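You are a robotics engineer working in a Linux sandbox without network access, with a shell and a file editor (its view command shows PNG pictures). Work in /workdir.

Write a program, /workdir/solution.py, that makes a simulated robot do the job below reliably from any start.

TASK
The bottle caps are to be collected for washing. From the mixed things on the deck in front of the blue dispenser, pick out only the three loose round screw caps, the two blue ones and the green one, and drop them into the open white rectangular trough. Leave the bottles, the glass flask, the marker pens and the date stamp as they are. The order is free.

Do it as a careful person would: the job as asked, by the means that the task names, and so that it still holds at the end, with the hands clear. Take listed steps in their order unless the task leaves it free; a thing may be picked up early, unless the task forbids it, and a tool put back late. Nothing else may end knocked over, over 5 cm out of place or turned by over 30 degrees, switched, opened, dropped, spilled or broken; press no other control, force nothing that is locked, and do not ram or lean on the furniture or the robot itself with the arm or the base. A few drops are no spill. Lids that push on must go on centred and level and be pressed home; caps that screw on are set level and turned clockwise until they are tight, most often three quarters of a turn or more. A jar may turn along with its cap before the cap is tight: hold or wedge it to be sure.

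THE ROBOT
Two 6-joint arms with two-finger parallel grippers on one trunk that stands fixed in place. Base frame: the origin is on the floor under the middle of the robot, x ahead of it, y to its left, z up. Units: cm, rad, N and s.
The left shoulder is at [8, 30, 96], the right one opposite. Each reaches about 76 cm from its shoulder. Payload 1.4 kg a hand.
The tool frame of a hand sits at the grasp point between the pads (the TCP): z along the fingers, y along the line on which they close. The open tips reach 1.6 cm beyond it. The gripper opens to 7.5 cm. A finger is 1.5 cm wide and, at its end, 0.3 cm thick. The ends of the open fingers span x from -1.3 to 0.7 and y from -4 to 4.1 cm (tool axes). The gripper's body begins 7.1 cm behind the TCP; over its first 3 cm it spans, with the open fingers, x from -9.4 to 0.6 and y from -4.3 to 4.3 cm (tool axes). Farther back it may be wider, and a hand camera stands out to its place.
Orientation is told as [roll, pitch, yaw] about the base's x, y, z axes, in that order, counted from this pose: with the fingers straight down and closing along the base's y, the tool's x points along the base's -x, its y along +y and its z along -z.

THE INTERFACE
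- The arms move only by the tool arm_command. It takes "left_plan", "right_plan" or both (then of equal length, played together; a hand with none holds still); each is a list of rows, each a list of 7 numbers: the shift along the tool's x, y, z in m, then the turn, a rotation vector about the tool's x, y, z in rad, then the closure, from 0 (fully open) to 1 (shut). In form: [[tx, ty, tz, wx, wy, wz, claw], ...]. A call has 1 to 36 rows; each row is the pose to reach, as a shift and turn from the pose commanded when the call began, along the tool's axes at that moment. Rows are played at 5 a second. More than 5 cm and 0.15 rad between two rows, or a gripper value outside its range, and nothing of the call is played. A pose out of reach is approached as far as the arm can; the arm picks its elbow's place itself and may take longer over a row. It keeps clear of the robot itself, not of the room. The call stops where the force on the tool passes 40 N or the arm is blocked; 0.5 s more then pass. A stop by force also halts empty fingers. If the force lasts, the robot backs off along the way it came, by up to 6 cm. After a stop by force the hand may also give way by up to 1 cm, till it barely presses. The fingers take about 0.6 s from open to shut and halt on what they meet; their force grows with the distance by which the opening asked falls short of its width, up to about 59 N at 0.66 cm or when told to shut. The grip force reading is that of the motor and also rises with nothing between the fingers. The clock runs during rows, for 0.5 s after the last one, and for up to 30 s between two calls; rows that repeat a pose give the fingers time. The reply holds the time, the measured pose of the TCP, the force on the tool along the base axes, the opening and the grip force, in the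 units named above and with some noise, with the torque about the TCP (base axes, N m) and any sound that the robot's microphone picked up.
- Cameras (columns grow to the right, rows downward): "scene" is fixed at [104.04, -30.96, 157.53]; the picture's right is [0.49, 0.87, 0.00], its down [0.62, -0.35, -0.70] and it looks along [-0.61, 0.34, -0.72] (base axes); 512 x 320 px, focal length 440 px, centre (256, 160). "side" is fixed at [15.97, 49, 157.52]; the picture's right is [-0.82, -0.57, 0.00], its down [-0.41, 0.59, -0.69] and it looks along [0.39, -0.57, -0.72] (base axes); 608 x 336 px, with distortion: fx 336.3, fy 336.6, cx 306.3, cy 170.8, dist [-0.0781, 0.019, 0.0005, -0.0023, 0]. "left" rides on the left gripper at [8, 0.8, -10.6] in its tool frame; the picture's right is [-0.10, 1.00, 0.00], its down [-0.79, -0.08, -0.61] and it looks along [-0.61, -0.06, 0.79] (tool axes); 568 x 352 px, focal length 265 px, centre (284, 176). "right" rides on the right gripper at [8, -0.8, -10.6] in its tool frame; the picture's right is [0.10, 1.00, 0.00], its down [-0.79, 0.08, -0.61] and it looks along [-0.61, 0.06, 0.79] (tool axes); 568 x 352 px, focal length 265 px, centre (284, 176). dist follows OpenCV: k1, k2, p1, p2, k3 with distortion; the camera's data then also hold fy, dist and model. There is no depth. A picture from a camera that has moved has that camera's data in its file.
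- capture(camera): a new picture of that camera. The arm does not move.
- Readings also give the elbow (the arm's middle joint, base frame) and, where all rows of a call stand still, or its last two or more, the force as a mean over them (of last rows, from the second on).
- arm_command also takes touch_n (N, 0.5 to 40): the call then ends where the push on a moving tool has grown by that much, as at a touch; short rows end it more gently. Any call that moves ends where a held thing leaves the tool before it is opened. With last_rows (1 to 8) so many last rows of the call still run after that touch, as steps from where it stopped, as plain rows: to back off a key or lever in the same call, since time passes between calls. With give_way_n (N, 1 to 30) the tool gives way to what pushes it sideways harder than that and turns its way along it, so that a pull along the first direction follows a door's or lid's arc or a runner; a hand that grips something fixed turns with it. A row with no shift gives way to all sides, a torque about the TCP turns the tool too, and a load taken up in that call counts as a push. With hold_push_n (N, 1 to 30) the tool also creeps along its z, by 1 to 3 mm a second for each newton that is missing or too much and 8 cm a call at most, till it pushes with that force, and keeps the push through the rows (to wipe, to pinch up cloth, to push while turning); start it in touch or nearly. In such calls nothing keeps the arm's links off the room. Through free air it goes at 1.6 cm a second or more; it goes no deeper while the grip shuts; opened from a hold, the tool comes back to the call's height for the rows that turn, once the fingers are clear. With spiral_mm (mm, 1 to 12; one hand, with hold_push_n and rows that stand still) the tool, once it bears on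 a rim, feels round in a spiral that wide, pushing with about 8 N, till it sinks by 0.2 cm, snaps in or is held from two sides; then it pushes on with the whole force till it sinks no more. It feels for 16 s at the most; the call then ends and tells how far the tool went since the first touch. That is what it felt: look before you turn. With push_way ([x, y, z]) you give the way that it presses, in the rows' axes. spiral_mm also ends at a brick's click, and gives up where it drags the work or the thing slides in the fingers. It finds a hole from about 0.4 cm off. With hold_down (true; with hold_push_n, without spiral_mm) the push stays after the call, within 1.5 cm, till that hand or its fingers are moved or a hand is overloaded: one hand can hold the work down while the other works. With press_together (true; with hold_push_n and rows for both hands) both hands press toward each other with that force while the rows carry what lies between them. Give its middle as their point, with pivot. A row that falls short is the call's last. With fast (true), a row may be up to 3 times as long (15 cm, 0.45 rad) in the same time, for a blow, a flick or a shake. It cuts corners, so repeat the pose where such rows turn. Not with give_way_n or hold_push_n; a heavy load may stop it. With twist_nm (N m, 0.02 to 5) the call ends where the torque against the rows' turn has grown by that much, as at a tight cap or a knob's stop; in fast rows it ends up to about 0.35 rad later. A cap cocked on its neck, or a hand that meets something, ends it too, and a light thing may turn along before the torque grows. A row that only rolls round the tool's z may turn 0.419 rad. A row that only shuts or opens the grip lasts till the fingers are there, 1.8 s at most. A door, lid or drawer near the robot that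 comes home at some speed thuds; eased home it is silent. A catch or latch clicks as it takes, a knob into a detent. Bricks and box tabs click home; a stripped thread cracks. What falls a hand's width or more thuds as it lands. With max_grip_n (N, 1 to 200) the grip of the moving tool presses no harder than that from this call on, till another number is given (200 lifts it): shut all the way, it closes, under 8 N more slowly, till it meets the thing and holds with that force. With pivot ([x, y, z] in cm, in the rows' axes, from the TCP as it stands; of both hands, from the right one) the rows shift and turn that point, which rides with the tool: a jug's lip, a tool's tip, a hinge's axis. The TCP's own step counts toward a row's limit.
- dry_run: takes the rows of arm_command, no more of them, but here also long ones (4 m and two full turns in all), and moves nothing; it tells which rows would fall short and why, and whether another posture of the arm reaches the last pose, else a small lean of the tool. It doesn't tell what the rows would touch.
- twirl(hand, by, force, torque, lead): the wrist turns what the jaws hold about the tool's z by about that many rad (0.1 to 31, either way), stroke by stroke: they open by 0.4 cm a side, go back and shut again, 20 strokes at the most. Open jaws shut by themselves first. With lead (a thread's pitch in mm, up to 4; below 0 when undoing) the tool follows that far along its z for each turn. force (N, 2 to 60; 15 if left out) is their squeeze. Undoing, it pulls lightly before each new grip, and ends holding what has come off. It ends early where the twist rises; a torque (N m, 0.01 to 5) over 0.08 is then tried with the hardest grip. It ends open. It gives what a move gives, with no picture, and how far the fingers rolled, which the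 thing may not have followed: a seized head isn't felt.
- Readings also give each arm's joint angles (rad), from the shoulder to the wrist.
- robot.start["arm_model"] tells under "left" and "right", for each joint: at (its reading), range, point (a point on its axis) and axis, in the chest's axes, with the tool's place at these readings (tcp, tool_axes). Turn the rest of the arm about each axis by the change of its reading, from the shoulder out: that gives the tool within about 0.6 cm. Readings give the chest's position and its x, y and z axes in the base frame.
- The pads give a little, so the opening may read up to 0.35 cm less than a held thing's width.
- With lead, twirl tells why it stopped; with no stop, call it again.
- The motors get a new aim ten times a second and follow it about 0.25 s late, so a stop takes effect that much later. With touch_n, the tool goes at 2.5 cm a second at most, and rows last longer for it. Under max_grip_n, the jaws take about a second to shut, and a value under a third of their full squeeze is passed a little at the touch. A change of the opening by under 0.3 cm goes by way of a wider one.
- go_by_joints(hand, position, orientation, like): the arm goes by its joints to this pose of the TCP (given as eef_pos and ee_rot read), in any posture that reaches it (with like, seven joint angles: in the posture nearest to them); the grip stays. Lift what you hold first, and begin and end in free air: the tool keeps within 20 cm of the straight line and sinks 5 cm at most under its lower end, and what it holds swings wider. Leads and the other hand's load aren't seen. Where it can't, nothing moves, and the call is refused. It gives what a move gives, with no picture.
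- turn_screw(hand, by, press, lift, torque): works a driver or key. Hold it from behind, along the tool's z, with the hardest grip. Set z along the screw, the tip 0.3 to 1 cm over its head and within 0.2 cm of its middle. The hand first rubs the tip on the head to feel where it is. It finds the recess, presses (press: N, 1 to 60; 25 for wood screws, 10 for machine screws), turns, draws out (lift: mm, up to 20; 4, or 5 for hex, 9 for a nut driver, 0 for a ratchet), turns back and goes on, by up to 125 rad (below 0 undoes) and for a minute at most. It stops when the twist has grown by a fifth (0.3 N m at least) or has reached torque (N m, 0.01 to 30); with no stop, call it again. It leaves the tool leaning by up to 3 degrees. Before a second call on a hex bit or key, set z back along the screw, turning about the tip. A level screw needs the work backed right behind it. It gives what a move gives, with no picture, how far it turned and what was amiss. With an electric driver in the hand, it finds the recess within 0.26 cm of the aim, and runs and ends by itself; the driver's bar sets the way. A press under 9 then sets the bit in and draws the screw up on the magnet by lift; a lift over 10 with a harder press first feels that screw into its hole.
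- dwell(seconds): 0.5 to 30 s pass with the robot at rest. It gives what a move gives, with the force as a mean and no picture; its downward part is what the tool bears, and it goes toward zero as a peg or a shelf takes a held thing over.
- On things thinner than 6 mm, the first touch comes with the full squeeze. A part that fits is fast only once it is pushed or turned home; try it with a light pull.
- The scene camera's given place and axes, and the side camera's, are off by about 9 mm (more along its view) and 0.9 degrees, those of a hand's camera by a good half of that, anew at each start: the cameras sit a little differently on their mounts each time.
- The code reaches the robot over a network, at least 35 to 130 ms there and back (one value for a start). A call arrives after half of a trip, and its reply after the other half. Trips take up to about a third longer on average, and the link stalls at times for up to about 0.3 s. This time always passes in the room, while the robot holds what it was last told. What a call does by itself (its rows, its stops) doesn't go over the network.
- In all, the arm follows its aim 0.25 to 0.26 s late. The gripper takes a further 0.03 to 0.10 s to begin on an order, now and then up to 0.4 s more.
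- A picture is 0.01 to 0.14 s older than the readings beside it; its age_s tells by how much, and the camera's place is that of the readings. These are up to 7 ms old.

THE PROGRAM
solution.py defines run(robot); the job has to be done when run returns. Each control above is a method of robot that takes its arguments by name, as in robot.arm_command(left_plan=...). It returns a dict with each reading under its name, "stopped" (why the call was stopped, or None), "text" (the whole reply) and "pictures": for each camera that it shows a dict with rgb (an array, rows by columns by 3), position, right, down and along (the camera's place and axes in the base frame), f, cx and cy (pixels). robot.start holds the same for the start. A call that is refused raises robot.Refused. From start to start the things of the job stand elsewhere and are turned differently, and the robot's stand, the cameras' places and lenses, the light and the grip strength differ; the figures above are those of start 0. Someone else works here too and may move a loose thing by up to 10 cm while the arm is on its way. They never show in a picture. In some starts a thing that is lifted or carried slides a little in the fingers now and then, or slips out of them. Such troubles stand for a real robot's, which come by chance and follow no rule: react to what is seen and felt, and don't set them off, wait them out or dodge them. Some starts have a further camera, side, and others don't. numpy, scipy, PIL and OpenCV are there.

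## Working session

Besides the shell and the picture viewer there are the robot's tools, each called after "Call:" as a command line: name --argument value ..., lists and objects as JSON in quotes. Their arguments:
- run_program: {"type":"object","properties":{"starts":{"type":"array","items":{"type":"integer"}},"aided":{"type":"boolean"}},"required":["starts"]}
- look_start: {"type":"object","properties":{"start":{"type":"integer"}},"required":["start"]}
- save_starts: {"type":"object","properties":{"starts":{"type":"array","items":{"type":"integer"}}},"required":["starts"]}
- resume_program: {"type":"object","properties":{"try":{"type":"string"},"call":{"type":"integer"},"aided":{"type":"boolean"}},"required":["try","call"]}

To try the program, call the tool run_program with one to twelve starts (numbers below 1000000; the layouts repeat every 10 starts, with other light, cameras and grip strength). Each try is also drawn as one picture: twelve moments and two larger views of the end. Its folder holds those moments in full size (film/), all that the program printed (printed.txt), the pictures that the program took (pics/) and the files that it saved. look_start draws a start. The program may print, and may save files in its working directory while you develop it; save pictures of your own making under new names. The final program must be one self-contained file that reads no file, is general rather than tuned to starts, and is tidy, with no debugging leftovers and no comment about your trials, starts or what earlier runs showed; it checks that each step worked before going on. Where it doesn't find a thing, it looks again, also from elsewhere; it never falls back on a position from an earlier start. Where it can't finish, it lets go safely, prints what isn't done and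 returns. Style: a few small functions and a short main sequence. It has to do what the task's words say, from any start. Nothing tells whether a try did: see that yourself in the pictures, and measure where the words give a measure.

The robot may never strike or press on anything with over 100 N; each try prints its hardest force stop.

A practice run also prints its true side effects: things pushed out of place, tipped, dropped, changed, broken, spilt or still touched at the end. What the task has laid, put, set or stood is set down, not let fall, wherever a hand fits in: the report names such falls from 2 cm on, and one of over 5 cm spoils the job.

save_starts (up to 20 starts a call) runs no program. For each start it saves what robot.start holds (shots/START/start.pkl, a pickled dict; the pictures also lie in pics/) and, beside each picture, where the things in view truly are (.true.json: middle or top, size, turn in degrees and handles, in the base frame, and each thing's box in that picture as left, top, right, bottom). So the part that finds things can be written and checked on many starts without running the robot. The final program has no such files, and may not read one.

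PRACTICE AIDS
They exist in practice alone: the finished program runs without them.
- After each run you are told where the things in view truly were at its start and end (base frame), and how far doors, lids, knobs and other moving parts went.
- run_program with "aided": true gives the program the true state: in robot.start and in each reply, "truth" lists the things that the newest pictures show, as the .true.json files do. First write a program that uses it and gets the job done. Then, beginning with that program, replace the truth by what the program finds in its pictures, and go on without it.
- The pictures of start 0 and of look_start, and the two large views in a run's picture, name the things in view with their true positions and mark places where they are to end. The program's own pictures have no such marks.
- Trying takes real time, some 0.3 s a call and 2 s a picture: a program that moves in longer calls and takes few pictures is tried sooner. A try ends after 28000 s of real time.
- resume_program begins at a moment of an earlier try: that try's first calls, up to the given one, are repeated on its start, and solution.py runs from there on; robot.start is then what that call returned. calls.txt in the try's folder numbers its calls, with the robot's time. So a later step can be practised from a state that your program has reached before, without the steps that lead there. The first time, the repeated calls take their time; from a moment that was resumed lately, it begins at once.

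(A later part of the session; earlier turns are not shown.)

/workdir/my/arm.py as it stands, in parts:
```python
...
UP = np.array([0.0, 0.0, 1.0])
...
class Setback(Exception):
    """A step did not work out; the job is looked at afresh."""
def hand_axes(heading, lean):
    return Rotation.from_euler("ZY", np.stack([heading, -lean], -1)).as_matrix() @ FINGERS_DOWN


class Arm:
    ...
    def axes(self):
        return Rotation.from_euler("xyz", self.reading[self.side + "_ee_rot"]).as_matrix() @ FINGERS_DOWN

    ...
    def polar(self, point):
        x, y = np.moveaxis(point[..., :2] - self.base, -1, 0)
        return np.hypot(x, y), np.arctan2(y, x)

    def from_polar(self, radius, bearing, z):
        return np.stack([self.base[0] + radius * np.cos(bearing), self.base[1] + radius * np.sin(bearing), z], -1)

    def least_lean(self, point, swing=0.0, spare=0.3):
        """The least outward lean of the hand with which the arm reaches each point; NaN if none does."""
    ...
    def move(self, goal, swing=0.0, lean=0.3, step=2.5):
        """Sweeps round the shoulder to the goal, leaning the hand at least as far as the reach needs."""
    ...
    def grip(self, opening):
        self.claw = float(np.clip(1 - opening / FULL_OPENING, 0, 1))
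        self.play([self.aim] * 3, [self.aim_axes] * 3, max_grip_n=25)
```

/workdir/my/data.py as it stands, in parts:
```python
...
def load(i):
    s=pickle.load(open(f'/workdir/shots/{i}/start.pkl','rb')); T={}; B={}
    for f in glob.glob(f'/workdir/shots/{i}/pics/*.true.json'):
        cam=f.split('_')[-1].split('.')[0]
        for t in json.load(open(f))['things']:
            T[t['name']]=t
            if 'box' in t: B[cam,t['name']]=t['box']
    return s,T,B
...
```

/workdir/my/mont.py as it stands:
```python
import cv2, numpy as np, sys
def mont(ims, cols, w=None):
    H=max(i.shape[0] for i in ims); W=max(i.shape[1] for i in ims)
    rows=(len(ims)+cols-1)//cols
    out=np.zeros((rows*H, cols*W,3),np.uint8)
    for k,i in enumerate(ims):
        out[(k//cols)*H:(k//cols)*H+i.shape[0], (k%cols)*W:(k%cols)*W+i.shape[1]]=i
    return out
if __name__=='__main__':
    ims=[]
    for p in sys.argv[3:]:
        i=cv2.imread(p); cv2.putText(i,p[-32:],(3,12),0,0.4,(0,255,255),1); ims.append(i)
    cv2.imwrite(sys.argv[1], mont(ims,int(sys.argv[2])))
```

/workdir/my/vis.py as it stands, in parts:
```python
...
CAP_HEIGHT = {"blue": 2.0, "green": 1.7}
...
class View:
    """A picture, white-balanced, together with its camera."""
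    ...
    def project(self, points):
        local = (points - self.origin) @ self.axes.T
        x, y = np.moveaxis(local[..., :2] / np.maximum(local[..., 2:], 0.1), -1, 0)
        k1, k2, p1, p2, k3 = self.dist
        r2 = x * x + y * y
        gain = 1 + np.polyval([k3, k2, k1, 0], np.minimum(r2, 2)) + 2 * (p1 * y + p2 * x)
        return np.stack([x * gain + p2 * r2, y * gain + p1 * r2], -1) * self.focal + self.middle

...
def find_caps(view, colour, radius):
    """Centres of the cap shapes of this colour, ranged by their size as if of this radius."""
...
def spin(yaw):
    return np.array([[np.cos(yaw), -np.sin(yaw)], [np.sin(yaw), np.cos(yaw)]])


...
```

```bash
cd /workdir; head -n 16 runs/008_start0/printed.txt | cut -c1-220; head -n 6 runs/008_start3/printed.txt | cut -c1-220; cat > my/show.py <<'E'
import sys,pickle,cv2,numpy as np
from mont import mont
L=pickle.load(open(sys.argv[1]+'/log.pkl','rb'))
if len(sys.argv)==2:
    print([(i,l['tag'],l['cam'][0:2]) for i,l in enumerate(L)]); sys.exit()
ims=[]
for k in map(int,sys.argv[2:]):
    l=L[k]; im=l['pic']['rgb'][...,::-1].copy()
    cv2.putText(im,f"{k} {l['tag']} {l['cam']}",(3,14),0,0.5,(0,255,255),1); ims.append(im)
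cv2.imwrite('my/a.png',mont(ims,3))
E
python3 my/show.py runs/008_start0;  python3 my/show.py runs/008_start0 13 15 17 18 19 20 21 22 23
```

```text
narrow blue screw cap right r 59.7 trough r 65.8
  back 8 lean 34.4 miss [-0.31 -0.24  0.04] sag [-0.31 -0.24  0.04] F [-4.5, -2.9, -1.3] seen [(np.float64(1.0), array([ 0.31, -0.36, -0.19]))]
  back 2.5 lean 34.4 miss [0.24 0.38 0.37] sag [-0.07  0.14  0.42] F [-7.6, -4.1, -1.5] seen [(np.float64(0.94), array([ 0.24, -0.49, -0.01]))]
  back 0 lean 34.4 miss [-0.24 -0.11 -0.08] sag [-0.31  0.03  0.33] F [-7.0, -4.1, -1.0] seen [(np.float64(0.73), array([ 0.16, -0.47,  0.09]))]
  width 4.06 23.0
  width 4.06 [55.3, -0.4, 91.1] 1
  above: r 68.8 lean 53.7 cap true - read [ 0.04  0.12 -0.05] grasp true-read [-0.16  0.47 -0.09] w 4.06 tilt 19
  low [67.59 -1.9  91.2 ] F [-9.7, -5.1, -0.7] [68.2, -1.5, 90.3] goal [68.62 -1.51  0.  ]
  lies [69.0, -1.1, 87.4] 0
  park [ 0.15  0.1  -0.27] [-0.11  0.4   0.07]
wide blue screw cap left r 60.1 trough r 69.9
  back 8 lean 34.4 miss [-0.23  0.26  0.28] sag [-0.23  0.26  0.28] F [-5.5, 1.3, -1.0] seen [(np.float64(0.77), array([ 1.91, -1.52,  1.62]))]
  back 2.5 lean 37.0 miss [ 0.3  -0.1   0.12] sag [0.08 0.16 0.4 ] F [-10.0, 5.1, -2.8] seen [(np.float64(0.85), array([ 1.41, -1.58,  1.42]))]
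  back 0 lean 36.0 miss [-0.1   0.03 -0.37] sag [-0.03  0.19  0.03] F [-12.6, 4.8, -2.0] seen [(np.float64(0.65), array([ 1.66, -1.7 ,  1.46]))]
  back 0 lean 36.5 miss [ 0.21 -0.09  0.46] sag [0.19 0.1  0.49] F [-11.5, 3.8, -1.5] seen [(np.float64(0.71), array([ 1.75, -1.75,  1.43]))]
  width 4.45 22.6
narrow blue screw cap left r 60.9 trough r 73.4
  back 8 lean 34.4 miss [-0.46  0.15  0.26] sag [-0.46  0.15  0.26] F [-5.5, 3.5, -1.5] seen [(np.float64(0.85), array([ 0.58, -0.02,  0.4 ]))]
  back 2.5 lean 34.4 miss [ 0.46 -0.28  0.41] sag [ 0.01 -0.13  0.67] F [-3.3, 0.6, -1.0] seen [(np.float64(0.73), array([0.52, 0.55, 0.39]))]
  back 0 lean 34.4 miss [-0.24 -0.14 -0.16] sag [-0.24 -0.27  0.51] F [-12.5, 4.1, -2.0] seen [(np.float64(0.9), array([0.42, 0.87, 0.43]))]
  back 0 lean 34.4 miss [0.26 0.09 0.04] sag [ 0.02 -0.18  0.55] F [-7.3, 2.7, -1.2] seen [(np.float64(0.88), array([0.29, 0.85, 0.52]))]
  width 4.06 21.6
[(0, 'hover8', 'ri'), (1, 'hover2.5', 'ri'), (2, 'hover0', 'ri'), (3, 'lift', 'ri'), (4, 'pre10', 'ri'), (5, 'pre4', 'ri'), (6, 'above', 'ri'), (7, 'above', 'sc'), (8, 'above', 'si'), (9, 'low', 'ri'), (10, 'after', 'ri'), (11, 'park', 'sc'), (12, 'hover8', 'le'), (13, 'hover2.5', 'le'), (14, 'hover0', 'le'), (15, 'hover0', 'le'), (16, 'lift', 'le'), (17, 'pre10', 'le'), (18, 'pre4', 'le'), (19, 'above', 'le'), (20, 'above', 'sc'), (21, 'above', 'si'), (22, 'low', 'le'), (23, 'park', 'sc'), (24, 'hover8', 'ri'), (25, 'park', 'sc'), (26, 'hover8', 'ri'), (27, 'hover2.5', 'ri'), (28, 'hover0', 'ri'), (29, 'lift', 'ri'), (30, 'pre10', 'ri'), (31, 'pre4', 'ri'), (32, 'above', 'ri'), (33, 'above', 'sc'), (34, 'above', 'si'), (35, 'low', 'ri'), (36, 'after', 'ri'), (37, 'park', 'sc')]
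```

View /workdir/my/a.png

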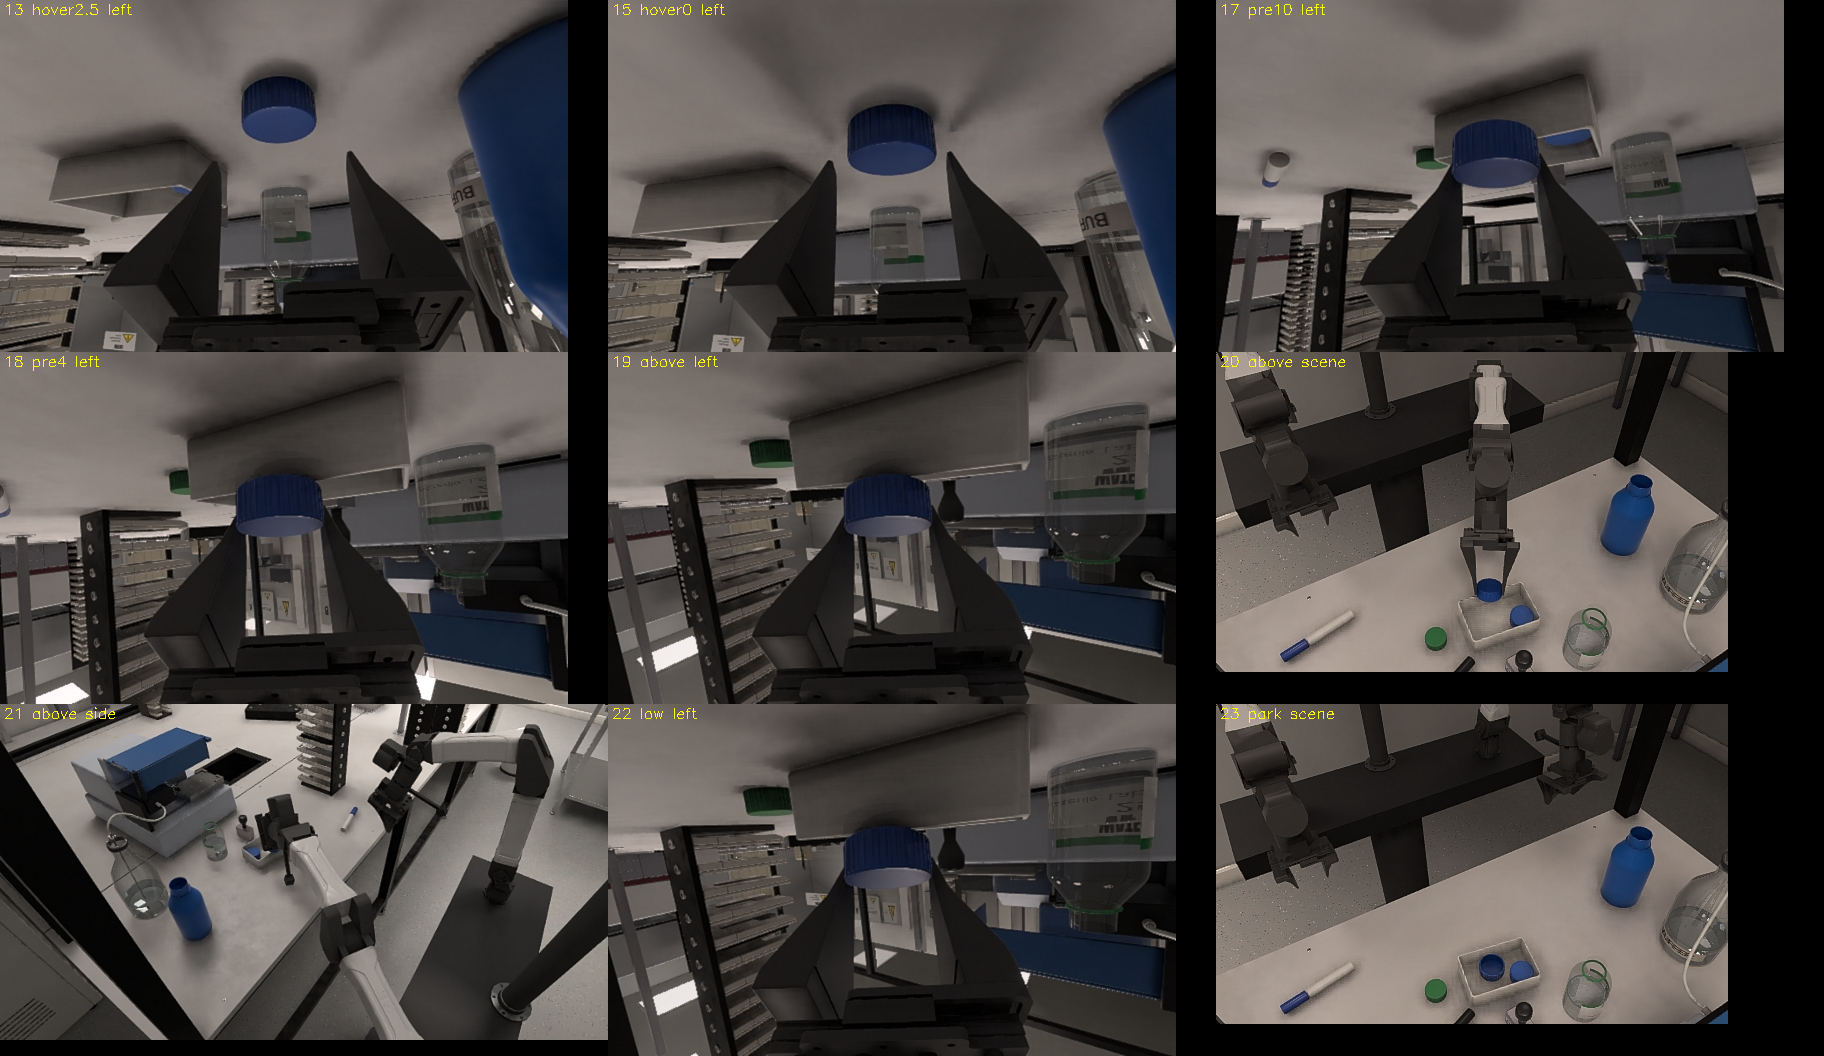

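```bash
cd /workdir; cat > my/probe2.py <<'E'

import pickle
LOG=[]
def run(robot):
    L,R=Arm(robot,'left'),Arm(robot,'right')
    def shot(tag):
        r=robot.capture(camera='right'); LOG.append(dict(tag=tag,cam='right',pic=r['pictures']['right'],place=np.array(R.reading['left_eef_pos']),rot=R.reading['left_ee_rot'],w=R.reading['left_grip_width']))
    L.move(np.array([34,26,92.]),lean=0); 
    r=robot.go_by_joints(hand='left',position=[36,18,86],orientation=[0,0,0]); print(r['t'],r['left_eef_pos'],r['left_ee_rot'],r['stopped'])
    R.move(np.array([36,-25,96.]),lean=0.3)
    R.move(np.array([38,3,96.]),lean=0.8,swing=0.77); shot('side')
    R.move(np.array([38,3,88.]),lean=0.9,swing=0.77); shot('side')
    for yaw,p in ((-1.57,[36,22,86]),(-0.8,[34,22,86])):
        r=robot.go_by_joints(hand='left',position=p,orientation=[0,0,yaw]); print(r['t'],r['left_eef_pos'],r['left_ee_rot'],r['stopped'])
        R.move(np.array([37,3,96.]),lean=0.8,swing=0.77); shot('front')
        R.move(np.array([37,3,89.]),lean=0.9,swing=0.77); shot('front')
    pickle.dump(LOG,open('log.pkl','wb'))
E
cat my/vis.py my/arm.py my/probe2.py > solution.py
```

```text
(no output)
```

Call:
run_program --starts '[3]' --aided true

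```text
start 3: the program ran to its end; ended at 19 s after 17 calls; force stops 0; side effects: none; picture: runs/009_start3/film.png
truly, at the start (base frame, cm): wide blue screw cap middle [68.0, 16.0, 87.0], turned 0.0 degrees; white reagent trough middle [73.2, 0.6, 88.0], turned -156.0 degrees; narrow blue screw cap middle [62.0, 6.0, 87.0], turned 0.0 degrees; sterile water bottle cap middle [73.0, -13.0, 86.8], turned 0.0 degrees; blue marker pen middle [62.0, -29.8, 86.9], turned 10.0 degrees; blue marker cap middle [62.9, -34.9, 86.9], turned 10.0 degrees; blue bottle middle [71.1, 24.4, 94.6], turned 176.0 degrees; black marker pen middle [82.0, -16.5, 86.9], turned 20.0 degrees; black marker cap middle [80.2, -11.6, 86.9], turned 20.0 degrees
truly, at the end (base frame, cm): wide blue screw cap middle [68.0, 16.0, 87.0], turned 0.0 degrees; white reagent trough middle [73.2, 0.6, 88.0], turned -156.0 degrees; narrow blue screw cap middle [62.0, 6.0, 87.0], turned 0.0 degrees; sterile water bottle cap middle [73.0, -13.0, 86.8], turned 0.0 degrees; blue bottle middle [71.1, 24.4, 94.6], turned 176.0 degrees; blue marker pen middle [62.0, -29.8, 86.9], turned 10.0 degrees
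2.5 [35.78, 18.19, 86.13] [0.002, 0.005, -0.002] None
11.8 [36.01, 22.2, 85.81] [-0.009, 0.003, -1.564] None
15.8 [33.93, 21.97, 86.09] [0.0, -0.004, -0.806] None
```

```bash
cd /workdir; cat > my/z.py <<'E'
from vis import *
from mont import mont
import pickle
L=pickle.load(open('runs/009_start3/log.pkl','rb')); ims=[]
for k,plane in [(0,'y-'),(1,'y-'),(3,'x+'),(2,'x+')]:
    l=L[k]; v=View(l['pic']); A=Rotation.from_euler('xyz',l['rot']).as_matrix()@np.diag([-1.,1,-1])
    a,z=np.meshgrid(np.arange(-11,9,1/40) if plane=='y-' else np.arange(-10,10,1/40),np.arange(-10,4,1/40))
    P=np.stack([a,0*a-3.9,z],-1) if plane=='y-' else np.stack([0*a+(0.6 if k<6 else 0),a,z],-1)
    print(A@[1,0,0])
    uv=v.project(P@A.T+l['place']).astype(np.float32)
    im=cv2.remap(l['pic']['rgb'][...,::-1].copy(),uv,None,cv2.INTER_CUBIC); im=(255*np.clip(im/170.,0,1)**0.55).astype(np.uint8)
    for i in range(0,800,40):
        for j in range(0,560,40): cv2.circle(im,(i,j),1,(0,0,255),-1)
    cv2.circle(im,(440 if plane=='y-' else 400,400),4,(0,255,0),-1)
    ims.append(im)
cv2.imwrite('my/a.png',mont(ims,2))
E
python3 my/z.py
```

```text
[-0.99999     0.00199998  0.00399999]
[-0.99999     0.00199998  0.00399999]
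[-0.00679624  0.99997241  0.003     ]
[-0.00679624  0.99997241  0.003     ]
```

View /workdir/my/a.png

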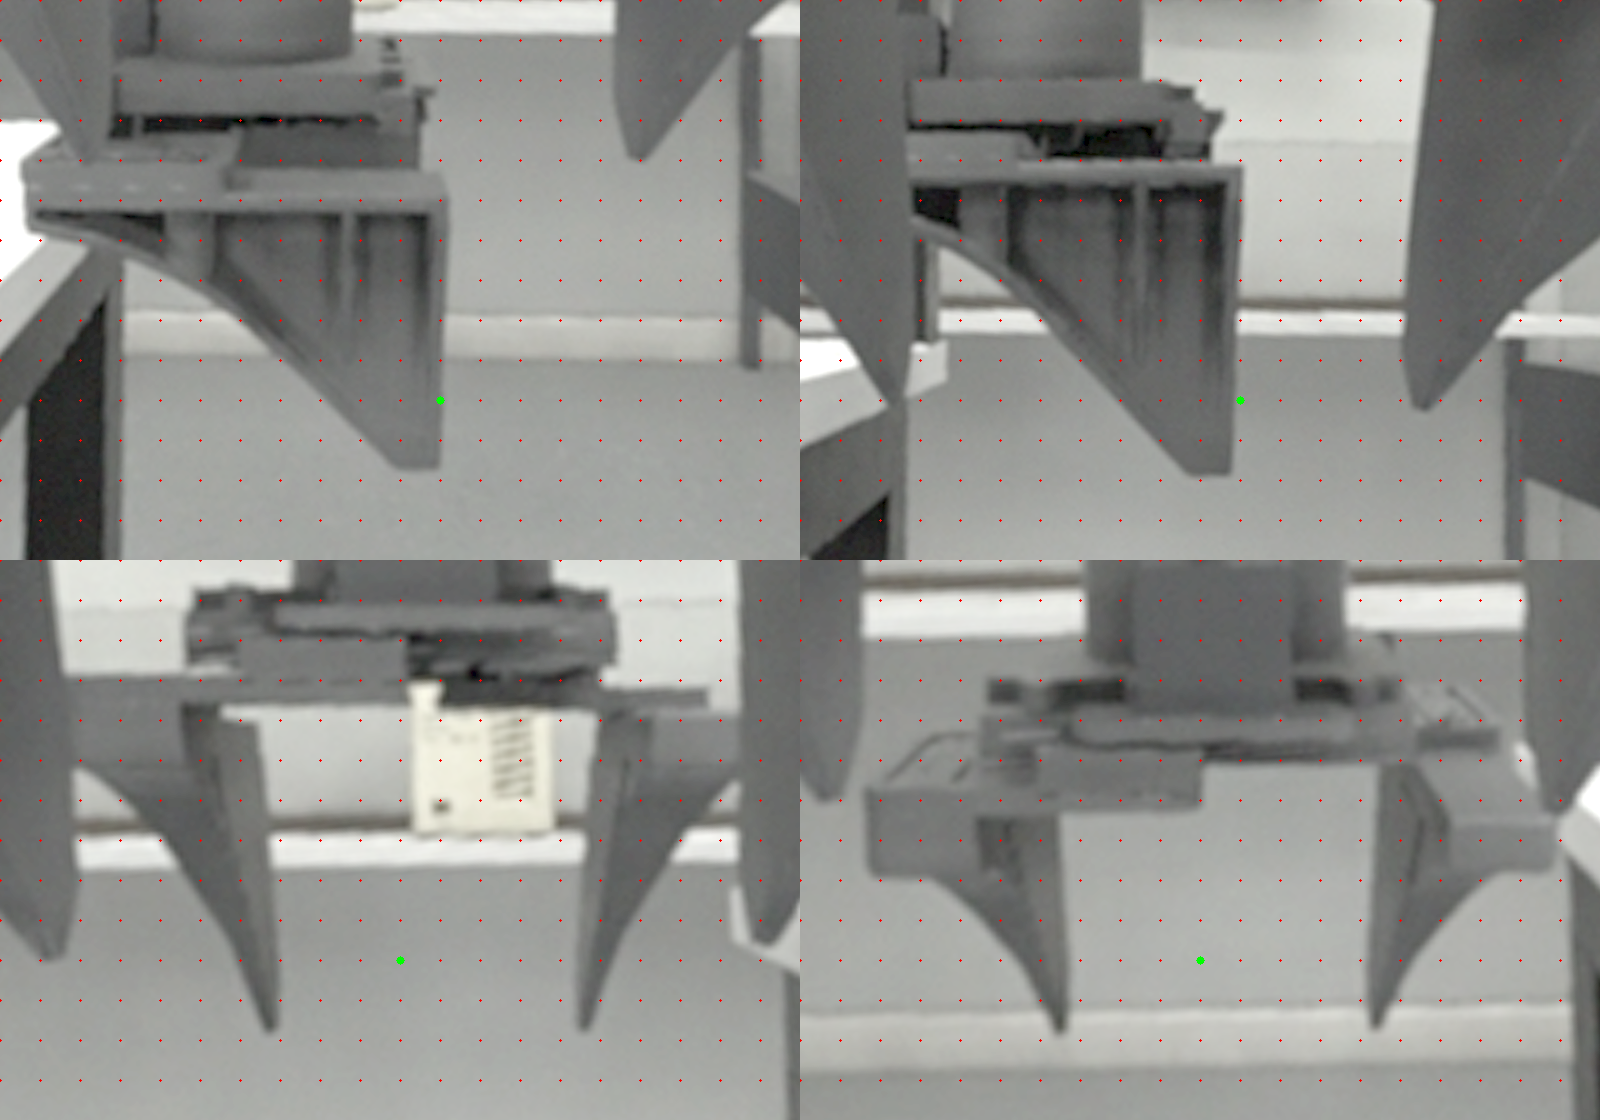

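```bash
cd /workdir; cat > my/probe.py <<'E'

import pickle
LOG=[]
OUT=open('dev.txt','w')
def say(*a): print(*a,file=OUT,flush=True)
def run(robot):
    np.set_printoptions(precision=2,suppress=True)
    arms={s:Arm(robot,s) for s in ('left','right')}
    T={t['name']:t for t in robot.start['truth']}
    def shot(a,tag,cam=None):
        r=robot.capture(camera=cam or a.side)
        for t in r['truth']:
            if t['name'] in T and np.linalg.norm(np.subtract(t['centre'],T[t['name']]['centre']))>0.5 and t['name']!=held[0]: say('   MOVED',t['name'],T[t['name']]['centre'],t['centre'],t['yaw'],t['tilt'],'at',tag,a.reading['t'])
            T[t['name']]=t
        pic=r['pictures'][cam or a.side]
        LOG.append(dict(tag=tag,side=a.side,cam=cam or a.side,pic=pic,truth=dict(T),fresh=[t['name'] for t in r['truth']],place=a.place,axes=a.axes,opening=a.opening,aim=a.aim,aim_axes=a.aim_axes,name=cur[0],q=a.reading[a.side+'_joint angles']))
        return View(pic)
    def park(a):
        a.move(a.from_polar(30,a.polar(a.aim)[1],94.),lean=0.15)
        goal=a.from_polar(27,0.,94.)
        a.reading=robot.go_by_joints(hand=a.side,position=list(goal),orientation=[0,-0.15,0]); a.aim,a.aim_axes=goal,hand_axes(0.,0.15)
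        say('  park',a.reading['t'],a.place-a.aim)
    held=[None]; cur=[None]
    for a in arms.values(): park(a)
    shot(a,'park','scene'); shot(a,'park','side')
    for name,col,r in (('narrow blue screw cap','blue',2.1),('wide blue screw cap','blue',2.3),('sterile water bottle cap','green',1.9)):
      for attempt in range(3):
        cur[0]=name
        c=np.array(T[name]['centre']); tr=np.array(T['white reagent trough']['centre'])
        ok=[a for a in arms.values() if a.polar(c)[0]<69.8] or [min(arms.values(),key=lambda a:a.polar(c)[0])]
        a=min(ok,key=lambda a:a.polar(tr)[0]); H=CAP_HEIGHT[col]
        say(name,a.side,'r',a.polar(c)[0].round(1),'trough r',a.polar(tr)[0].round(1),'t',a.reading['t'])
        done=False
        try:
            a.claw=0
            a.move(a.from_polar(36,a.polar(c)[1],97.))
            for back,up in ((8,7),(2.5,3),(0,0),(0,0)):
                rad,b=a.polar(c); u=np.array([np.cos(b),np.sin(b),0])
                lean=max(a.least_lean(c-0.7*u+UP*1.2),0.6)
                g=c-u*(1.6*np.sin(lean)-0.7*np.cos(lean)+0.1)+UP*(0.3-H/2+1.6*np.cos(lean)+0.7*np.sin(lean))
                g=g-back*u+up*UP
                if back==0 and np.linalg.norm(g-a.place)<0.35: break
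                if back==0: a.claw=1-(2*r+2)/7.5
                a.move(g+((a.aim-a.place) if back<8 else 0),lean=lean,step=2.5 if back==8 else 1.2)
                v=shot(a,f'hover{back}')
                f=[(q,p) for q,p in find_caps(v,col,r) if q>0.4 and np.linalg.norm(p-c)<4.5]
                say('  back',back,'lean',np.degrees(lean).round(1),'miss',a.place-g,'seen',[(round(float(q),2),p-T[name]['centre']) for q,p in f])
                if not f: raise Setback('not seen')
                c=f[0][1]
            err=c-T[name]['centre']
            a.grip(0); held[0]=name; shot(a,'grip')
            off=a.axes.T@(c-a.place)
            a.move(a.aim+UP*6.5-u*2.5,lean=lean,step=1.5); say('  width',a.opening)
            t=T['white reagent trough']; tr=np.array(t['centre'])
            S=np.array([[x,y] for x in np.linspace(-3.4,3.4,9) for y in np.linspace(-1.3,1.3,3)])@spin(np.radians(t['yaw'])).T+tr[:2]
            rr=a.polar(S)[0]; cost=np.maximum(rr-73,0)*5-0.1*rr
            for n in T:
                if 'cap' in n and n!=name: cost=cost+np.maximum(4.6-np.linalg.norm(S-T[n]['centre'][:2],axis=1),0)
            s=np.append(S[cost.argmin()],0); rad,b=a.polar(s); u=np.array([np.cos(b),np.sin(b),0])
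            for back,z in ((9,95.),(4,94.),(0,92.3),(0,91.)):
                if back==0: z=max(z,91+(rad-73.5)*0.9)
                g=s-u*back+UP*z+err; g=g-a.axes@off+(a.aim-a.place)*(back<9)
                a.move(g,lean=0.85,step=2.5 if back else 1.2); shot(a,f'carry{back}')
                if a.opening<3: raise Setback('slipped')
                if name in LOG[-1]['fresh']: err=a.place+a.axes@off-T[name]['centre']
                say('  carry',back,'r',rad.round(1),'lean',np.degrees(np.arccos(-a.axes[2,2])).round(1),'err',err,'w',a.opening,T[name]['centre'],T[name]['tilt'])
                if back==9: shot(a,'carry9','scene'); shot(a,'carry9','side')
            a.grip(2*r+1.2)
            a.move(a.aim+UP*3-u*1,step=1.5); done=True
        except Setback as e:
            say('  SETBACK',e,a.reading['stopped'],a.reading['t']); a.claw=0
        rad,b=a.polar(a.aim)
        a.move(a.from_polar(rad-6,b,97.)); park(a)
        shot(a,'park','scene'); held[0]=None; shot(a,'park','side'); say('  lies',T[name]['centre'],T[name]['tilt'])
        if done: break
    pickle.dump(LOG,open('log.pkl','wb'))
E
cat my/vis.py my/arm.py my/probe.py > solution.py
```

```text
(no output)
```

Call:
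run_program --starts '[1,2,4,5,6,7,8,9]' --aided true

```text
start 1: the program ran to its end; ended at 98 s after 89 calls; force stops 0; side effects: none; picture: runs/010_start1/film.png
truly, at the start (base frame, cm): wide blue screw cap middle [63.0, 11.0, 87.0], turned 0.0 degrees; white reagent trough middle [69.2, -6.5, 88.0], turned -162.0 degrees; narrow blue screw cap middle [57.0, 1.0, 87.0], turned 0.0 degrees; sterile water bottle cap middle [68.0, -18.0, 86.8], turned 0.0 degrees; blue marker pen middle [57.0, -34.8, 86.9], turned 10.0 degrees; blue marker cap middle [57.9, -39.9, 86.9], turned 10.0 degrees; blue bottle middle [71.4, 22.1, 94.6], turned 168.0 degrees; small blue-capped bottle middle [75.0, 42.6, 90.6], turned 127.0 degrees; black marker cap middle [75.2, -16.6, 86.9], turned 20.0 degrees; black marker pen middle [77.0, -21.5, 86.9], turned 20.0 degrees; tall glass flask middle [82.8, 27.7, 98.5], turned 0.0 degrees
truly, at the end (base frame, cm): wide blue screw cap middle [67.4, -8.9, 88.7], turned 62.0 degrees; white reagent trough middle [69.5, -6.8, 88.0], turned -164.0 degrees; narrow blue screw cap middle [69.7, -5.0, 87.4], turned -15.0 degrees; sterile water bottle cap middle [73.8, -7.4, 87.2], turned 27.0 degrees; blue marker pen middle [57.0, -34.8, 86.9], turned 10.0 degrees; blue marker cap middle [57.9, -39.9, 86.9], turned 10.0 degrees; blue bottle middle [71.4, 22.1, 94.6], turned 168.0 degrees; small blue-capped bottle middle [75.0, 42.6, 90.6], turned 127.0 degrees; black marker cap middle [75.2, -16.6, 86.9], turned 20.0 degrees
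truly, parts that move: dispenser plate carrier slides from 0 (shut) to 148 (open) mm: 0 at the start, 0 to 0 on the way, 0 at the end; blue pump cover turns from 0 (shut) to 95 (open) degrees: -0 at the start, -0 to -0 on the way, -0 at the end

start 2: the program ran to its end; ended at 91 s after 87 calls; force stops 0; side effects: none; picture: runs/010_start2/film.png
truly, at the start (base frame, cm): wide blue screw cap middle [63.0, 11.0, 87.0], turned 0.0 degrees; white reagent trough middle [69.2, -4.2, 88.0], turned 108.0 degrees; narrow blue screw cap middle [57.0, 1.0, 87.0], turned 0.0 degrees; sterile water bottle cap middle [68.0, -18.0, 86.8], turned 0.0 degrees; blue marker pen middle [57.0, -34.8, 86.9], turned 10.0 degrees; blue marker cap middle [57.9, -39.9, 86.9], turned 10.0 degrees; blue bottle middle [63.6, 28.1, 94.6], turned -33.0 degrees; small blue-capped bottle middle [74.8, 39.6, 90.6], turned 53.0 degrees; black marker cap middle [75.2, -16.6, 86.9], turned 20.0 degrees; black marker pen middle [77.0, -21.5, 86.9], turned 20.0 degrees; tall glass flask middle [82.8, 27.7, 98.5], turned 0.0 degrees
truly, at the end (base frame, cm): wide blue screw cap middle [72.5, -5.5, 88.7], turned -71.0 degrees; white reagent trough middle [69.3, -4.4, 88.0], turned 108.0 degrees; narrow blue screw cap middle [67.9, -1.6, 87.4], turned -7.0 degrees; sterile water bottle cap middle [69.0, -7.8, 87.2], turned 9.0 degrees; blue marker pen middle [57.0, -34.8, 86.9], turned 10.0 degrees; blue marker cap middle [57.9, -39.9, 86.9], turned 10.0 degrees; blue bottle middle [63.6, 28.1, 94.6], turned -33.0 degrees; small blue-capped bottle middle [74.8, 39.6, 90.6], turned 53.0 degrees; black marker cap middle [75.2, -16.6, 86.9], turned 20.0 degrees
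truly, parts that move: dispenser plate carrier slides from 0 (shut) to 148 (open) mm: 0 at the start, 0 to 0 on the way, 0 at the end; blue pump cover turns from 0 (shut) to 95 (open) degrees: -0 at the start, -0 to -0 on the way, -0 at the end

start 4: the program ran to its end; ended at 120 s after 110 calls; force stops 0; side effects: none; picture: runs/010_start4/film.png
truly, at the start (base frame, cm): wide blue screw cap middle [68.0, 6.0, 87.0], turned 0.0 degrees; white reagent trough middle [71.8, -11.1, 88.0], turned 81.0 degrees; narrow blue screw cap middle [62.0, -4.0, 87.0], turned 0.0 degrees; sterile water bottle cap middle [73.0, -23.0, 86.8], turned 0.0 degrees; blue marker pen middle [62.0, -39.8, 86.9], turned 10.0 degrees; blue marker cap middle [62.9, -44.9, 86.9], turned 10.0 degrees; blue bottle middle [71.1, 18.4, 94.6], turned 94.0 degrees; black marker cap middle [80.2, -21.6, 86.9], turned 20.0 degrees; black marker pen middle [82.0, -26.5, 86.9], turned 20.0 degrees
truly, at the end (base frame, cm): wide blue screw cap middle [73.2, -12.8, 87.4], turned 151.0 degrees; white reagent trough middle [71.8, -11.1, 88.0], turned 80.0 degrees; narrow blue screw cap middle [72.2, -8.2, 87.4], turned -28.0 degrees; sterile water bottle cap middle [69.0, -14.4, 88.3], turned -70.0 degrees; blue marker pen middle [62.0, -39.8, 86.9], turned 10.0 degrees; blue marker cap middle [62.9, -44.9, 86.9], turned 10.0 degrees; blue bottle middle [71.1, 18.4, 94.6], turned 94.0 degrees
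truly, parts that move: dispenser plate carrier slides from 0 (shut) to 148 (open) mm: 0 at the start, 0 to 0 on the way, 0 at the end; blue pump cover turns from 0 (shut) to 95 (open) degrees: -0 at the start, -0 to -0 on the way, -0 at the end

start 5: the program ran to its end; ended at 94 s after 89 calls; force stops 0; side effects: none; picture: runs/010_start5/film.png
truly, at the start (base frame, cm): wide blue screw cap middle [63.0, 16.0, 87.0], turned 0.0 degrees; white reagent trough middle [68.4, 3.2, 88.0], turned 0.0 degrees; narrow blue screw cap middle [57.0, 6.0, 87.0], turned 0.0 degrees; sterile water bottle cap middle [68.0, -13.0, 86.8], turned 0.0 degrees; blue marker pen middle [57.0, -29.8, 86.9], turned 10.0 degrees; blue marker cap middle [57.9, -34.9, 86.9], turned 10.0 degrees; blue bottle middle [70.0, 25.1, 94.6], turned 36.0 degrees; small blue-capped bottle middle [72.8, 46.2, 90.6], turned -12.0 degrees; black marker pen middle [77.0, -16.5, 86.9], turned 20.0 degrees; black marker cap middle [75.2, -11.6, 86.9], turned 20.0 degrees; tall glass flask middle [82.8, 32.7, 98.5], turned 0.0 degrees
truly, at the end (base frame, cm): wide blue screw cap middle [68.8, 4.5, 87.4], turned -11.0 degrees; white reagent trough middle [68.5, 3.3, 88.0], turned 0.0 degrees; narrow blue screw cap middle [72.3, 1.7, 88.5], turned 134.0 degrees; sterile water bottle cap middle [65.3, 2.3, 87.2], turned 13.0 degrees; blue marker pen middle [57.0, -29.8, 86.9], turned 10.0 degrees; blue marker cap middle [57.9, -34.9, 86.9], turned 10.0 degrees; blue bottle middle [70.0, 25.1, 94.6], turned 36.0 degrees; small blue-capped bottle middle [72.8, 46.2, 90.6], turned -12.0 degrees
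truly, parts that move: dispenser plate carrier slides from 0 (shut) to 148 (open) mm: 0 at the start, 0 to 0 on the way, 0 at the end; blue pump cover turns from 0 (shut) to 95 (open) degrees: -0 at the start, -0 to -0 on the way, -0 at the end

start 6: the program ran to its end; ended at 129 s after 112 calls; force stops 0; side effects: none; picture: runs/010_start6/film.png
truly, at the start (base frame, cm): wide blue screw cap middle [68.0, 11.0, 87.0], turned 0.0 degrees; white reagent trough middle [73.2, -4.1, 88.0], turned -119.0 degrees; narrow blue screw cap middle [62.0, 1.0, 87.0], turned 0.0 degrees; sterile water bottle cap middle [73.0, -18.0, 86.8], turned 0.0 degrees; blue marker pen middle [62.0, -34.8, 86.9], turned 10.0 degrees; blue marker cap middle [62.9, -39.9, 86.9], turned 10.0 degrees; blue bottle middle [74.1, 28.7, 94.6], turned 82.0 degrees; black marker cap middle [80.2, -16.6, 86.9], turned 20.0 degrees; black marker pen middle [82.0, -21.5, 86.9], turned 20.0 degrees
truly, at the end (base frame, cm): wide blue screw cap middle [70.7, -5.4, 87.4], turned -9.0 degrees; white reagent trough middle [73.2, -4.1, 88.0], turned -119.0 degrees; narrow blue screw cap middle [74.5, 0.0, 88.7], turned 14.0 degrees; sterile water bottle cap middle [73.0, -18.0, 86.8], turned 0.0 degrees; blue marker pen middle [62.0, -34.8, 86.9], turned 10.0 degrees; blue marker cap middle [62.9, -39.9, 86.9], turned 10.0 degrees; blue bottle middle [74.1, 28.7, 94.6], turned 82.0 degrees
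truly, parts that move: dispenser plate carrier slides from 0 (shut) to 148 (open) mm: 0 at the start, 0 to 0 on the way, 0 at the end; blue pump cover turns from 0 (shut) to 95 (open) degrees: -0 at the start, -0 to -0 on the way, -0 at the end

start 7: the program ran to its end; ended at 166 s after 146 calls; force stops 0; side effects: none; picture: runs/010_start7/film.png
truly, at the start (base frame, cm): wide blue screw cap middle [68.0, 6.0, 87.0], turned 0.0 degrees; white reagent trough middle [74.0, -6.8, 88.0], turned -150.0 degrees; narrow blue screw cap middle [62.0, -4.0, 87.0], turned 0.0 degrees; sterile water bottle cap middle [73.0, -23.0, 86.8], turned 0.0 degrees; blue marker pen middle [62.0, -39.8, 86.9], turned 10.0 degrees; blue marker cap middle [62.9, -44.9, 86.9], turned 10.0 degrees; blue bottle middle [75.2, 23.6, 94.6], turned 155.0 degrees; black marker cap middle [80.2, -21.6, 86.9], turned 20.0 degrees; small blue-capped bottle middle [80.9, 34.6, 90.6], turned 127.0 degrees; black marker pen middle [82.0, -26.5, 86.9], turned 20.0 degrees
truly, at the end (base frame, cm): wide blue screw cap middle [73.0, -6.2, 87.4], turned 44.0 degrees; white reagent trough middle [74.0, -6.8, 88.0], turned -150.0 degrees; narrow blue screw cap middle [78.1, -6.4, 87.4], turned -149.0 degrees; sterile water bottle cap middle [57.8, -13.4, 86.8], turned 65.0 degrees; blue marker pen middle [62.0, -39.8, 86.9], turned 10.0 degrees; blue marker cap middle [62.9, -44.9, 86.9], turned 10.0 degrees; blue bottle middle [75.2, 23.6, 94.6], turned 155.0 degrees
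truly, parts that move: dispenser plate carrier slides from 0 (shut) to 148 (open) mm: 0 at the start, 0 to 0 on the way, 0 at the end; blue pump cover turns from 0 (shut) to 95 (open) degrees: -0 at the start, -0 to -0 on the way, -0 at the end

start 8: the program ran to its end; ended at 92 s after 89 calls; force stops 0; side effects: none; picture: runs/010_start8/film.png
truly, at the start (base frame, cm): wide blue screw cap middle [63.0, 11.0, 87.0], turned 0.0 degrees; white reagent trough middle [68.3, -4.3, 88.0], turned -75.0 degrees; narrow blue screw cap middle [57.0, 1.0, 87.0], turned 0.0 degrees; sterile water bottle cap middle [68.0, -18.0, 86.8], turned 0.0 degrees; blue marker pen middle [57.0, -34.8, 86.9], turned 10.0 degrees; blue marker cap middle [57.9, -39.9, 86.9], turned 10.0 degrees; blue bottle middle [70.4, 22.4, 94.6], turned 89.0 degrees; black marker cap middle [75.2, -16.6, 86.9], turned 20.0 degrees; black marker pen middle [77.0, -21.5, 86.9], turned 20.0 degrees; tall glass flask middle [82.8, 27.7, 98.5], turned 0.0 degrees
truly, at the end (base frame, cm): wide blue screw cap middle [69.7, -7.4, 87.4], turned -11.0 degrees; white reagent trough middle [68.3, -4.3, 88.0], turned -75.0 degrees; narrow blue screw cap middle [70.0, 0.2, 88.5], turned -74.0 degrees; sterile water bottle cap middle [66.8, -3.0, 87.2], turned 15.0 degrees; blue marker pen middle [57.0, -34.8, 86.9], turned 10.0 degrees; blue marker cap middle [57.9, -39.9, 86.9], turned 10.0 degrees; blue bottle middle [70.4, 22.4, 94.6], turned 89.0 degrees; black marker cap middle [75.2, -16.6, 86.9], turned 20.0 degrees
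truly, parts that move: dispenser plate carrier slides from 0 (shut) to 148 (open) mm: 0 at the start, 0 to 0 on the way, 0 at the end; blue pump cover turns from 0 (shut) to 95 (open) degrees: -0 at the start, -0 to -0 on the way, -0 at the end

start 9: the program ran to its end; ended at 100 s after 89 calls; force stops 0; side effects: none; picture: runs/010_start9/film.png
truly, at the start (base frame, cm): wide blue screw cap middle [63.0, 6.0, 87.0], turned 0.0 degrees; white reagent trough middle [68.7, -6.0, 88.0], turned 34.0 degrees; narrow blue screw cap middle [57.0, -4.0, 87.0], turned 0.0 degrees; sterile water bottle cap middle [68.0, -23.0, 86.8], turned 0.0 degrees; blue marker pen middle [57.0, -39.8, 86.9], turned 10.0 degrees; blue marker cap middle [57.9, -44.9, 86.9], turned 10.0 degrees; blue bottle middle [64.4, 17.1, 94.6], turned 123.0 degrees; black marker cap middle [75.2, -21.6, 86.9], turned 20.0 degrees; black marker pen middle [77.0, -26.5, 86.9], turned 20.0 degrees; small blue-capped bottle middle [78.1, 36.8, 90.6], turned -101.0 degrees; tall glass flask middle [82.8, 22.7, 98.5], turned 0.0 degrees; date stamp middle [81.0, -14.0, 90.2], turned 0.0 degrees
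truly, at the end (base frame, cm): wide blue screw cap middle [64.8, -6.1, 87.4], turned -11.0 degrees; white reagent trough middle [68.3, -5.4, 88.0], turned 31.0 degrees; narrow blue screw cap middle [70.0, -6.2, 87.4], turned 0.0 degrees; sterile water bottle cap middle [70.3, -0.7, 88.3], turned 32.0 degrees; blue marker pen middle [57.0, -39.8, 86.9], turned 10.0 degrees; blue marker cap middle [57.9, -44.9, 86.9], turned 10.0 degrees; blue bottle middle [64.4, 17.1, 94.6], turned 123.0 degrees; black marker cap middle [75.2, -21.6, 86.9], turned 20.0 degrees; black marker pen middle [77.0, -26.5, 86.9], turned 20.0 degrees
truly, parts that move: dispenser plate carrier slides from 0 (shut) to 148 (open) mm: 0 at the start, 0 to 0 on the way, 0 at the end; blue pump cover turns from 0 (shut) to 95 (open) degrees: -0 at the start, -0 to -0 on the way, -0 at the end
```

```bash
cd /workdir; for i in 1 2 4 5 6 7 8 9; do echo == $i; grep -E "MOVED|SETBACK|lies|trough r" runs/010_start$i/dev.txt | cut -c1-150; done; echo; sed -n '/sterile/,$p' runs/010_start6/dev.txt | head -12 | cut -c1-170;  sed -n '/^narrow/,/lies/p' runs/010_start8/dev.txt | cut -c1-170
```

```text
== 1
narrow blue screw cap right r 59.7 trough r 67.4 t 4.9
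  lies [69.5, -4.9, 87.4] 0
wide blue screw cap left r 60.1 trough r 73.1 t 2.6
  lies [67.2, -8.7, 88.7] 90
sterile water bottle cap right r 63.2 trough r 67.5 t 35.9
  lies [73.8, -7.4, 87.2] 0
== 2
narrow blue screw cap right r 59.7 trough r 68.3 t 4.5
  lies [67.9, -1.5, 87.4] 0
wide blue screw cap left r 60.1 trough r 72.0 t 2.3
  lies [72.5, -5.5, 88.7] 90
sterile water bottle cap right r 63.2 trough r 68.4 t 34.5
  lies [69.0, -7.8, 87.2] 0
== 4
narrow blue screw cap right r 61.7 trough r 68.5 t 4.7
  lies [72.2, -8.2, 87.4] 0
wide blue screw cap left r 66.5 trough r 77.6 t 2.4
  SETBACK a pose was out of reach None 53.6
  lies [67.3, -0.2, 87.0] 180
wide blue screw cap right r 68.2 trough r 68.5 t 34.4
  lies [73.1, -12.9, 87.4] 180
sterile water bottle cap right r 67.4 trough r 68.5 t 90.3
  lies [69.0, -14.4, 88.3] 90
== 5
narrow blue screw cap left r 56.4 trough r 67.9 t 2.4
  lies [72.1, 1.8, 88.5] 90
wide blue screw cap left r 58.7 trough r 67.9 t 34.1
  lies [68.8, 4.4, 87.4] 0
sterile water bottle cap right r 64.3 trough r 70.8 t 4.7
  lies [65.3, 2.3, 87.2] 0
== 6
narrow blue screw cap right r 64.0 trough r 72.0 t 4.7
  SETBACK not seen None 14.0
  lies [62.0, 1.0, 87.0] 0
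narrow blue screw cap right r 64.0 trough r 72.0 t 20.1
  lies [74.5, 0.0, 88.7] 118
wide blue screw cap left r 64.9 trough r 75.4 t 2.4
  lies [70.7, -5.4, 87.4] 0
sterile water bottle cap right r 68.1 trough r 72.0 t 51.7
  SETBACK not seen None 92.8
  lies [73.0, -18.0, 86.8] 0
sterile water bottle cap right r 68.1 trough r 72.0 t 98.9
  SETBACK not seen None 107.8
  lies [73.0, -18.0, 86.8] 0
sterile water bottle cap right r 68.1 trough r 72.0 t 113.9
  SETBACK not seen None 122.7
  lies [73.0, -18.0, 86.8] 0
== 7
narrow blue screw cap right r 61.7 trough r 71.8 t 4.7
  SETBACK a pose was out of reach None 21.1
  lies [77.4, -6.4, 87.4] 180
narrow blue screw cap right r 75.2 trough r 71.8 t 27.3
  SETBACK not seen None 32.5
  lies [77.4, -6.4, 87.4] 180
narrow blue screw cap right r 75.2 trough r 71.8 t 39.1
  SETBACK not seen None 44.4
  lies [77.4, -6.4, 87.4] 180
wide blue screw cap left r 66.5 trough r 77.3 t 2.4
  SETBACK a pose was out of reach None 67.3
  lies [59.4, 2.0, 87.0] 180
wide blue screw cap right r 62.2 trough r 71.8 t 51.0
   MOVED narrow blue screw cap [77.4, -6.4, 87.4] [78.1, -6.4, 87.4] -149.0 180 at park 103.0
  lies [73.0, -6.2, 87.4] 180
sterile water bottle cap right r 67.4 trough r 71.8 t 103.0
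  SETBACK not seen None 113.6
  lies [73.0, -23.0, 86.8] 0
sterile water bottle cap right r 67.4 trough r 71.8 t 119.9
  SETBACK stopped in row 4 (right hand): the held thing left the tool; the commanded pose is now the measured one stopped in row 4 (right hand): the h
  lies [52.3, -6.7, 86.8] 0
sterile water bottle cap right r 51.8 trough r 71.8 t 144.0
  SETBACK slipped None 160.2
  lies [57.8, -13.4, 86.8] 180
== 8
narrow blue screw cap right r 59.7 trough r 67.4 t 4.8
  lies [70.0, 0.2, 88.5] 90
wide blue screw cap left r 60.1 trough r 71.1 t 2.3
  lies [69.7, -7.4, 87.4] 0
sterile water bottle cap right r 63.2 trough r 67.4 t 34.1
  lies [66.8, -3.0, 87.2] 0
== 9
narrow blue screw cap right r 57.2 trough r 67.1 t 4.8
  lies [70.4, -6.6, 87.4] 0
wide blue screw cap right r 67.4 trough r 67.1 t 35.1
   MOVED white reagent trough [68.7, -6.0, 88.0] [68.3, -5.4, 88.0] 31.0 0 at park 67.2
   MOVED narrow blue screw cap [70.4, -6.6, 87.4] [70.1, -6.1, 87.4] 0.0 0 at park 67.2
  lies [64.8, -6.2, 87.4] 0
sterile water bottle cap right r 62.4 trough r 67.0 t 67.2
  lies [70.3, -0.7, 88.3] 90

sterile water bottle cap right r 68.1 trough r 72.0 t 51.7
  back 8 lean 49.5 miss [-0.47  0.01  0.17] seen [(0.75, array([0.61, 0.47, 2.13]))]
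  back 2.5 lean 52.5 miss [ 0.74 -0.    0.31] seen [(0.77, array([0.04, 0.75, 1.96]))]
  back 0 lean 51.0 miss [-0.06 -0.04 -0.24] seen []
  SETBACK not seen None 92.8
  park 98.9 [ 0.04 -0.03 -0.05]
  lies [73.0, -18.0, 86.8] 0
sterile water bottle cap right r 68.1 trough r 72.0 t 98.9
  back 8 lean 49.5 miss [-0.21 -0.16  0.26] seen [(0.77, array([0.55, 0.48, 2.12]))]
  back 2.5 lean 52.0 miss [ 0.34 -0.1   0.3 ] seen [(0.79, array([-0.01,  0.73,  2.  ]))]
  back 0 lean 51.0 miss [-0.04  0.03  0.08] seen []
  SETBACK not seen None 107.8
narrow blue screw cap right r 59.7 trough r 67.4 t 4.8
  back 8 lean 34.4 miss [-0.09 -0.13  0.25] seen [(1.0, array([0.53, 1.4 , 1.6 ]))]
  back 2.5 lean 34.4 miss [0.3  0.04 0.34] seen [(0.98, array([0.32, 1.35, 1.34]))]
  back 0 lean 34.4 miss [-0.29 -0.12 -0.12] seen [(0.81, array([0.21, 1.09, 1.24]))]
  width 4.06
  carry 9 r 69.2 lean 47.0 err [0.25 0.12 1.53] w 4.06 [60.5, -3.4, 93.8] 12
  carry 4 r 69.2 lean 52.3 err [0.82 0.29 3.42] w 4.06 [64.5, -2.4, 94.0] 15
  carry 0 r 69.2 lean 59.9 err [0.4  0.09 1.83] w 4.06 [69.0, -0.6, 93.2] 25
  carry 0 r 69.2 lean 58.6 err [0.34 0.15 1.76] w 4.06 [69.0, -0.6, 91.5] 24
  park 34.1 [ 0.21  0.02 -0.08]
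  lies [70.0, 0.2, 88.5] 90
```

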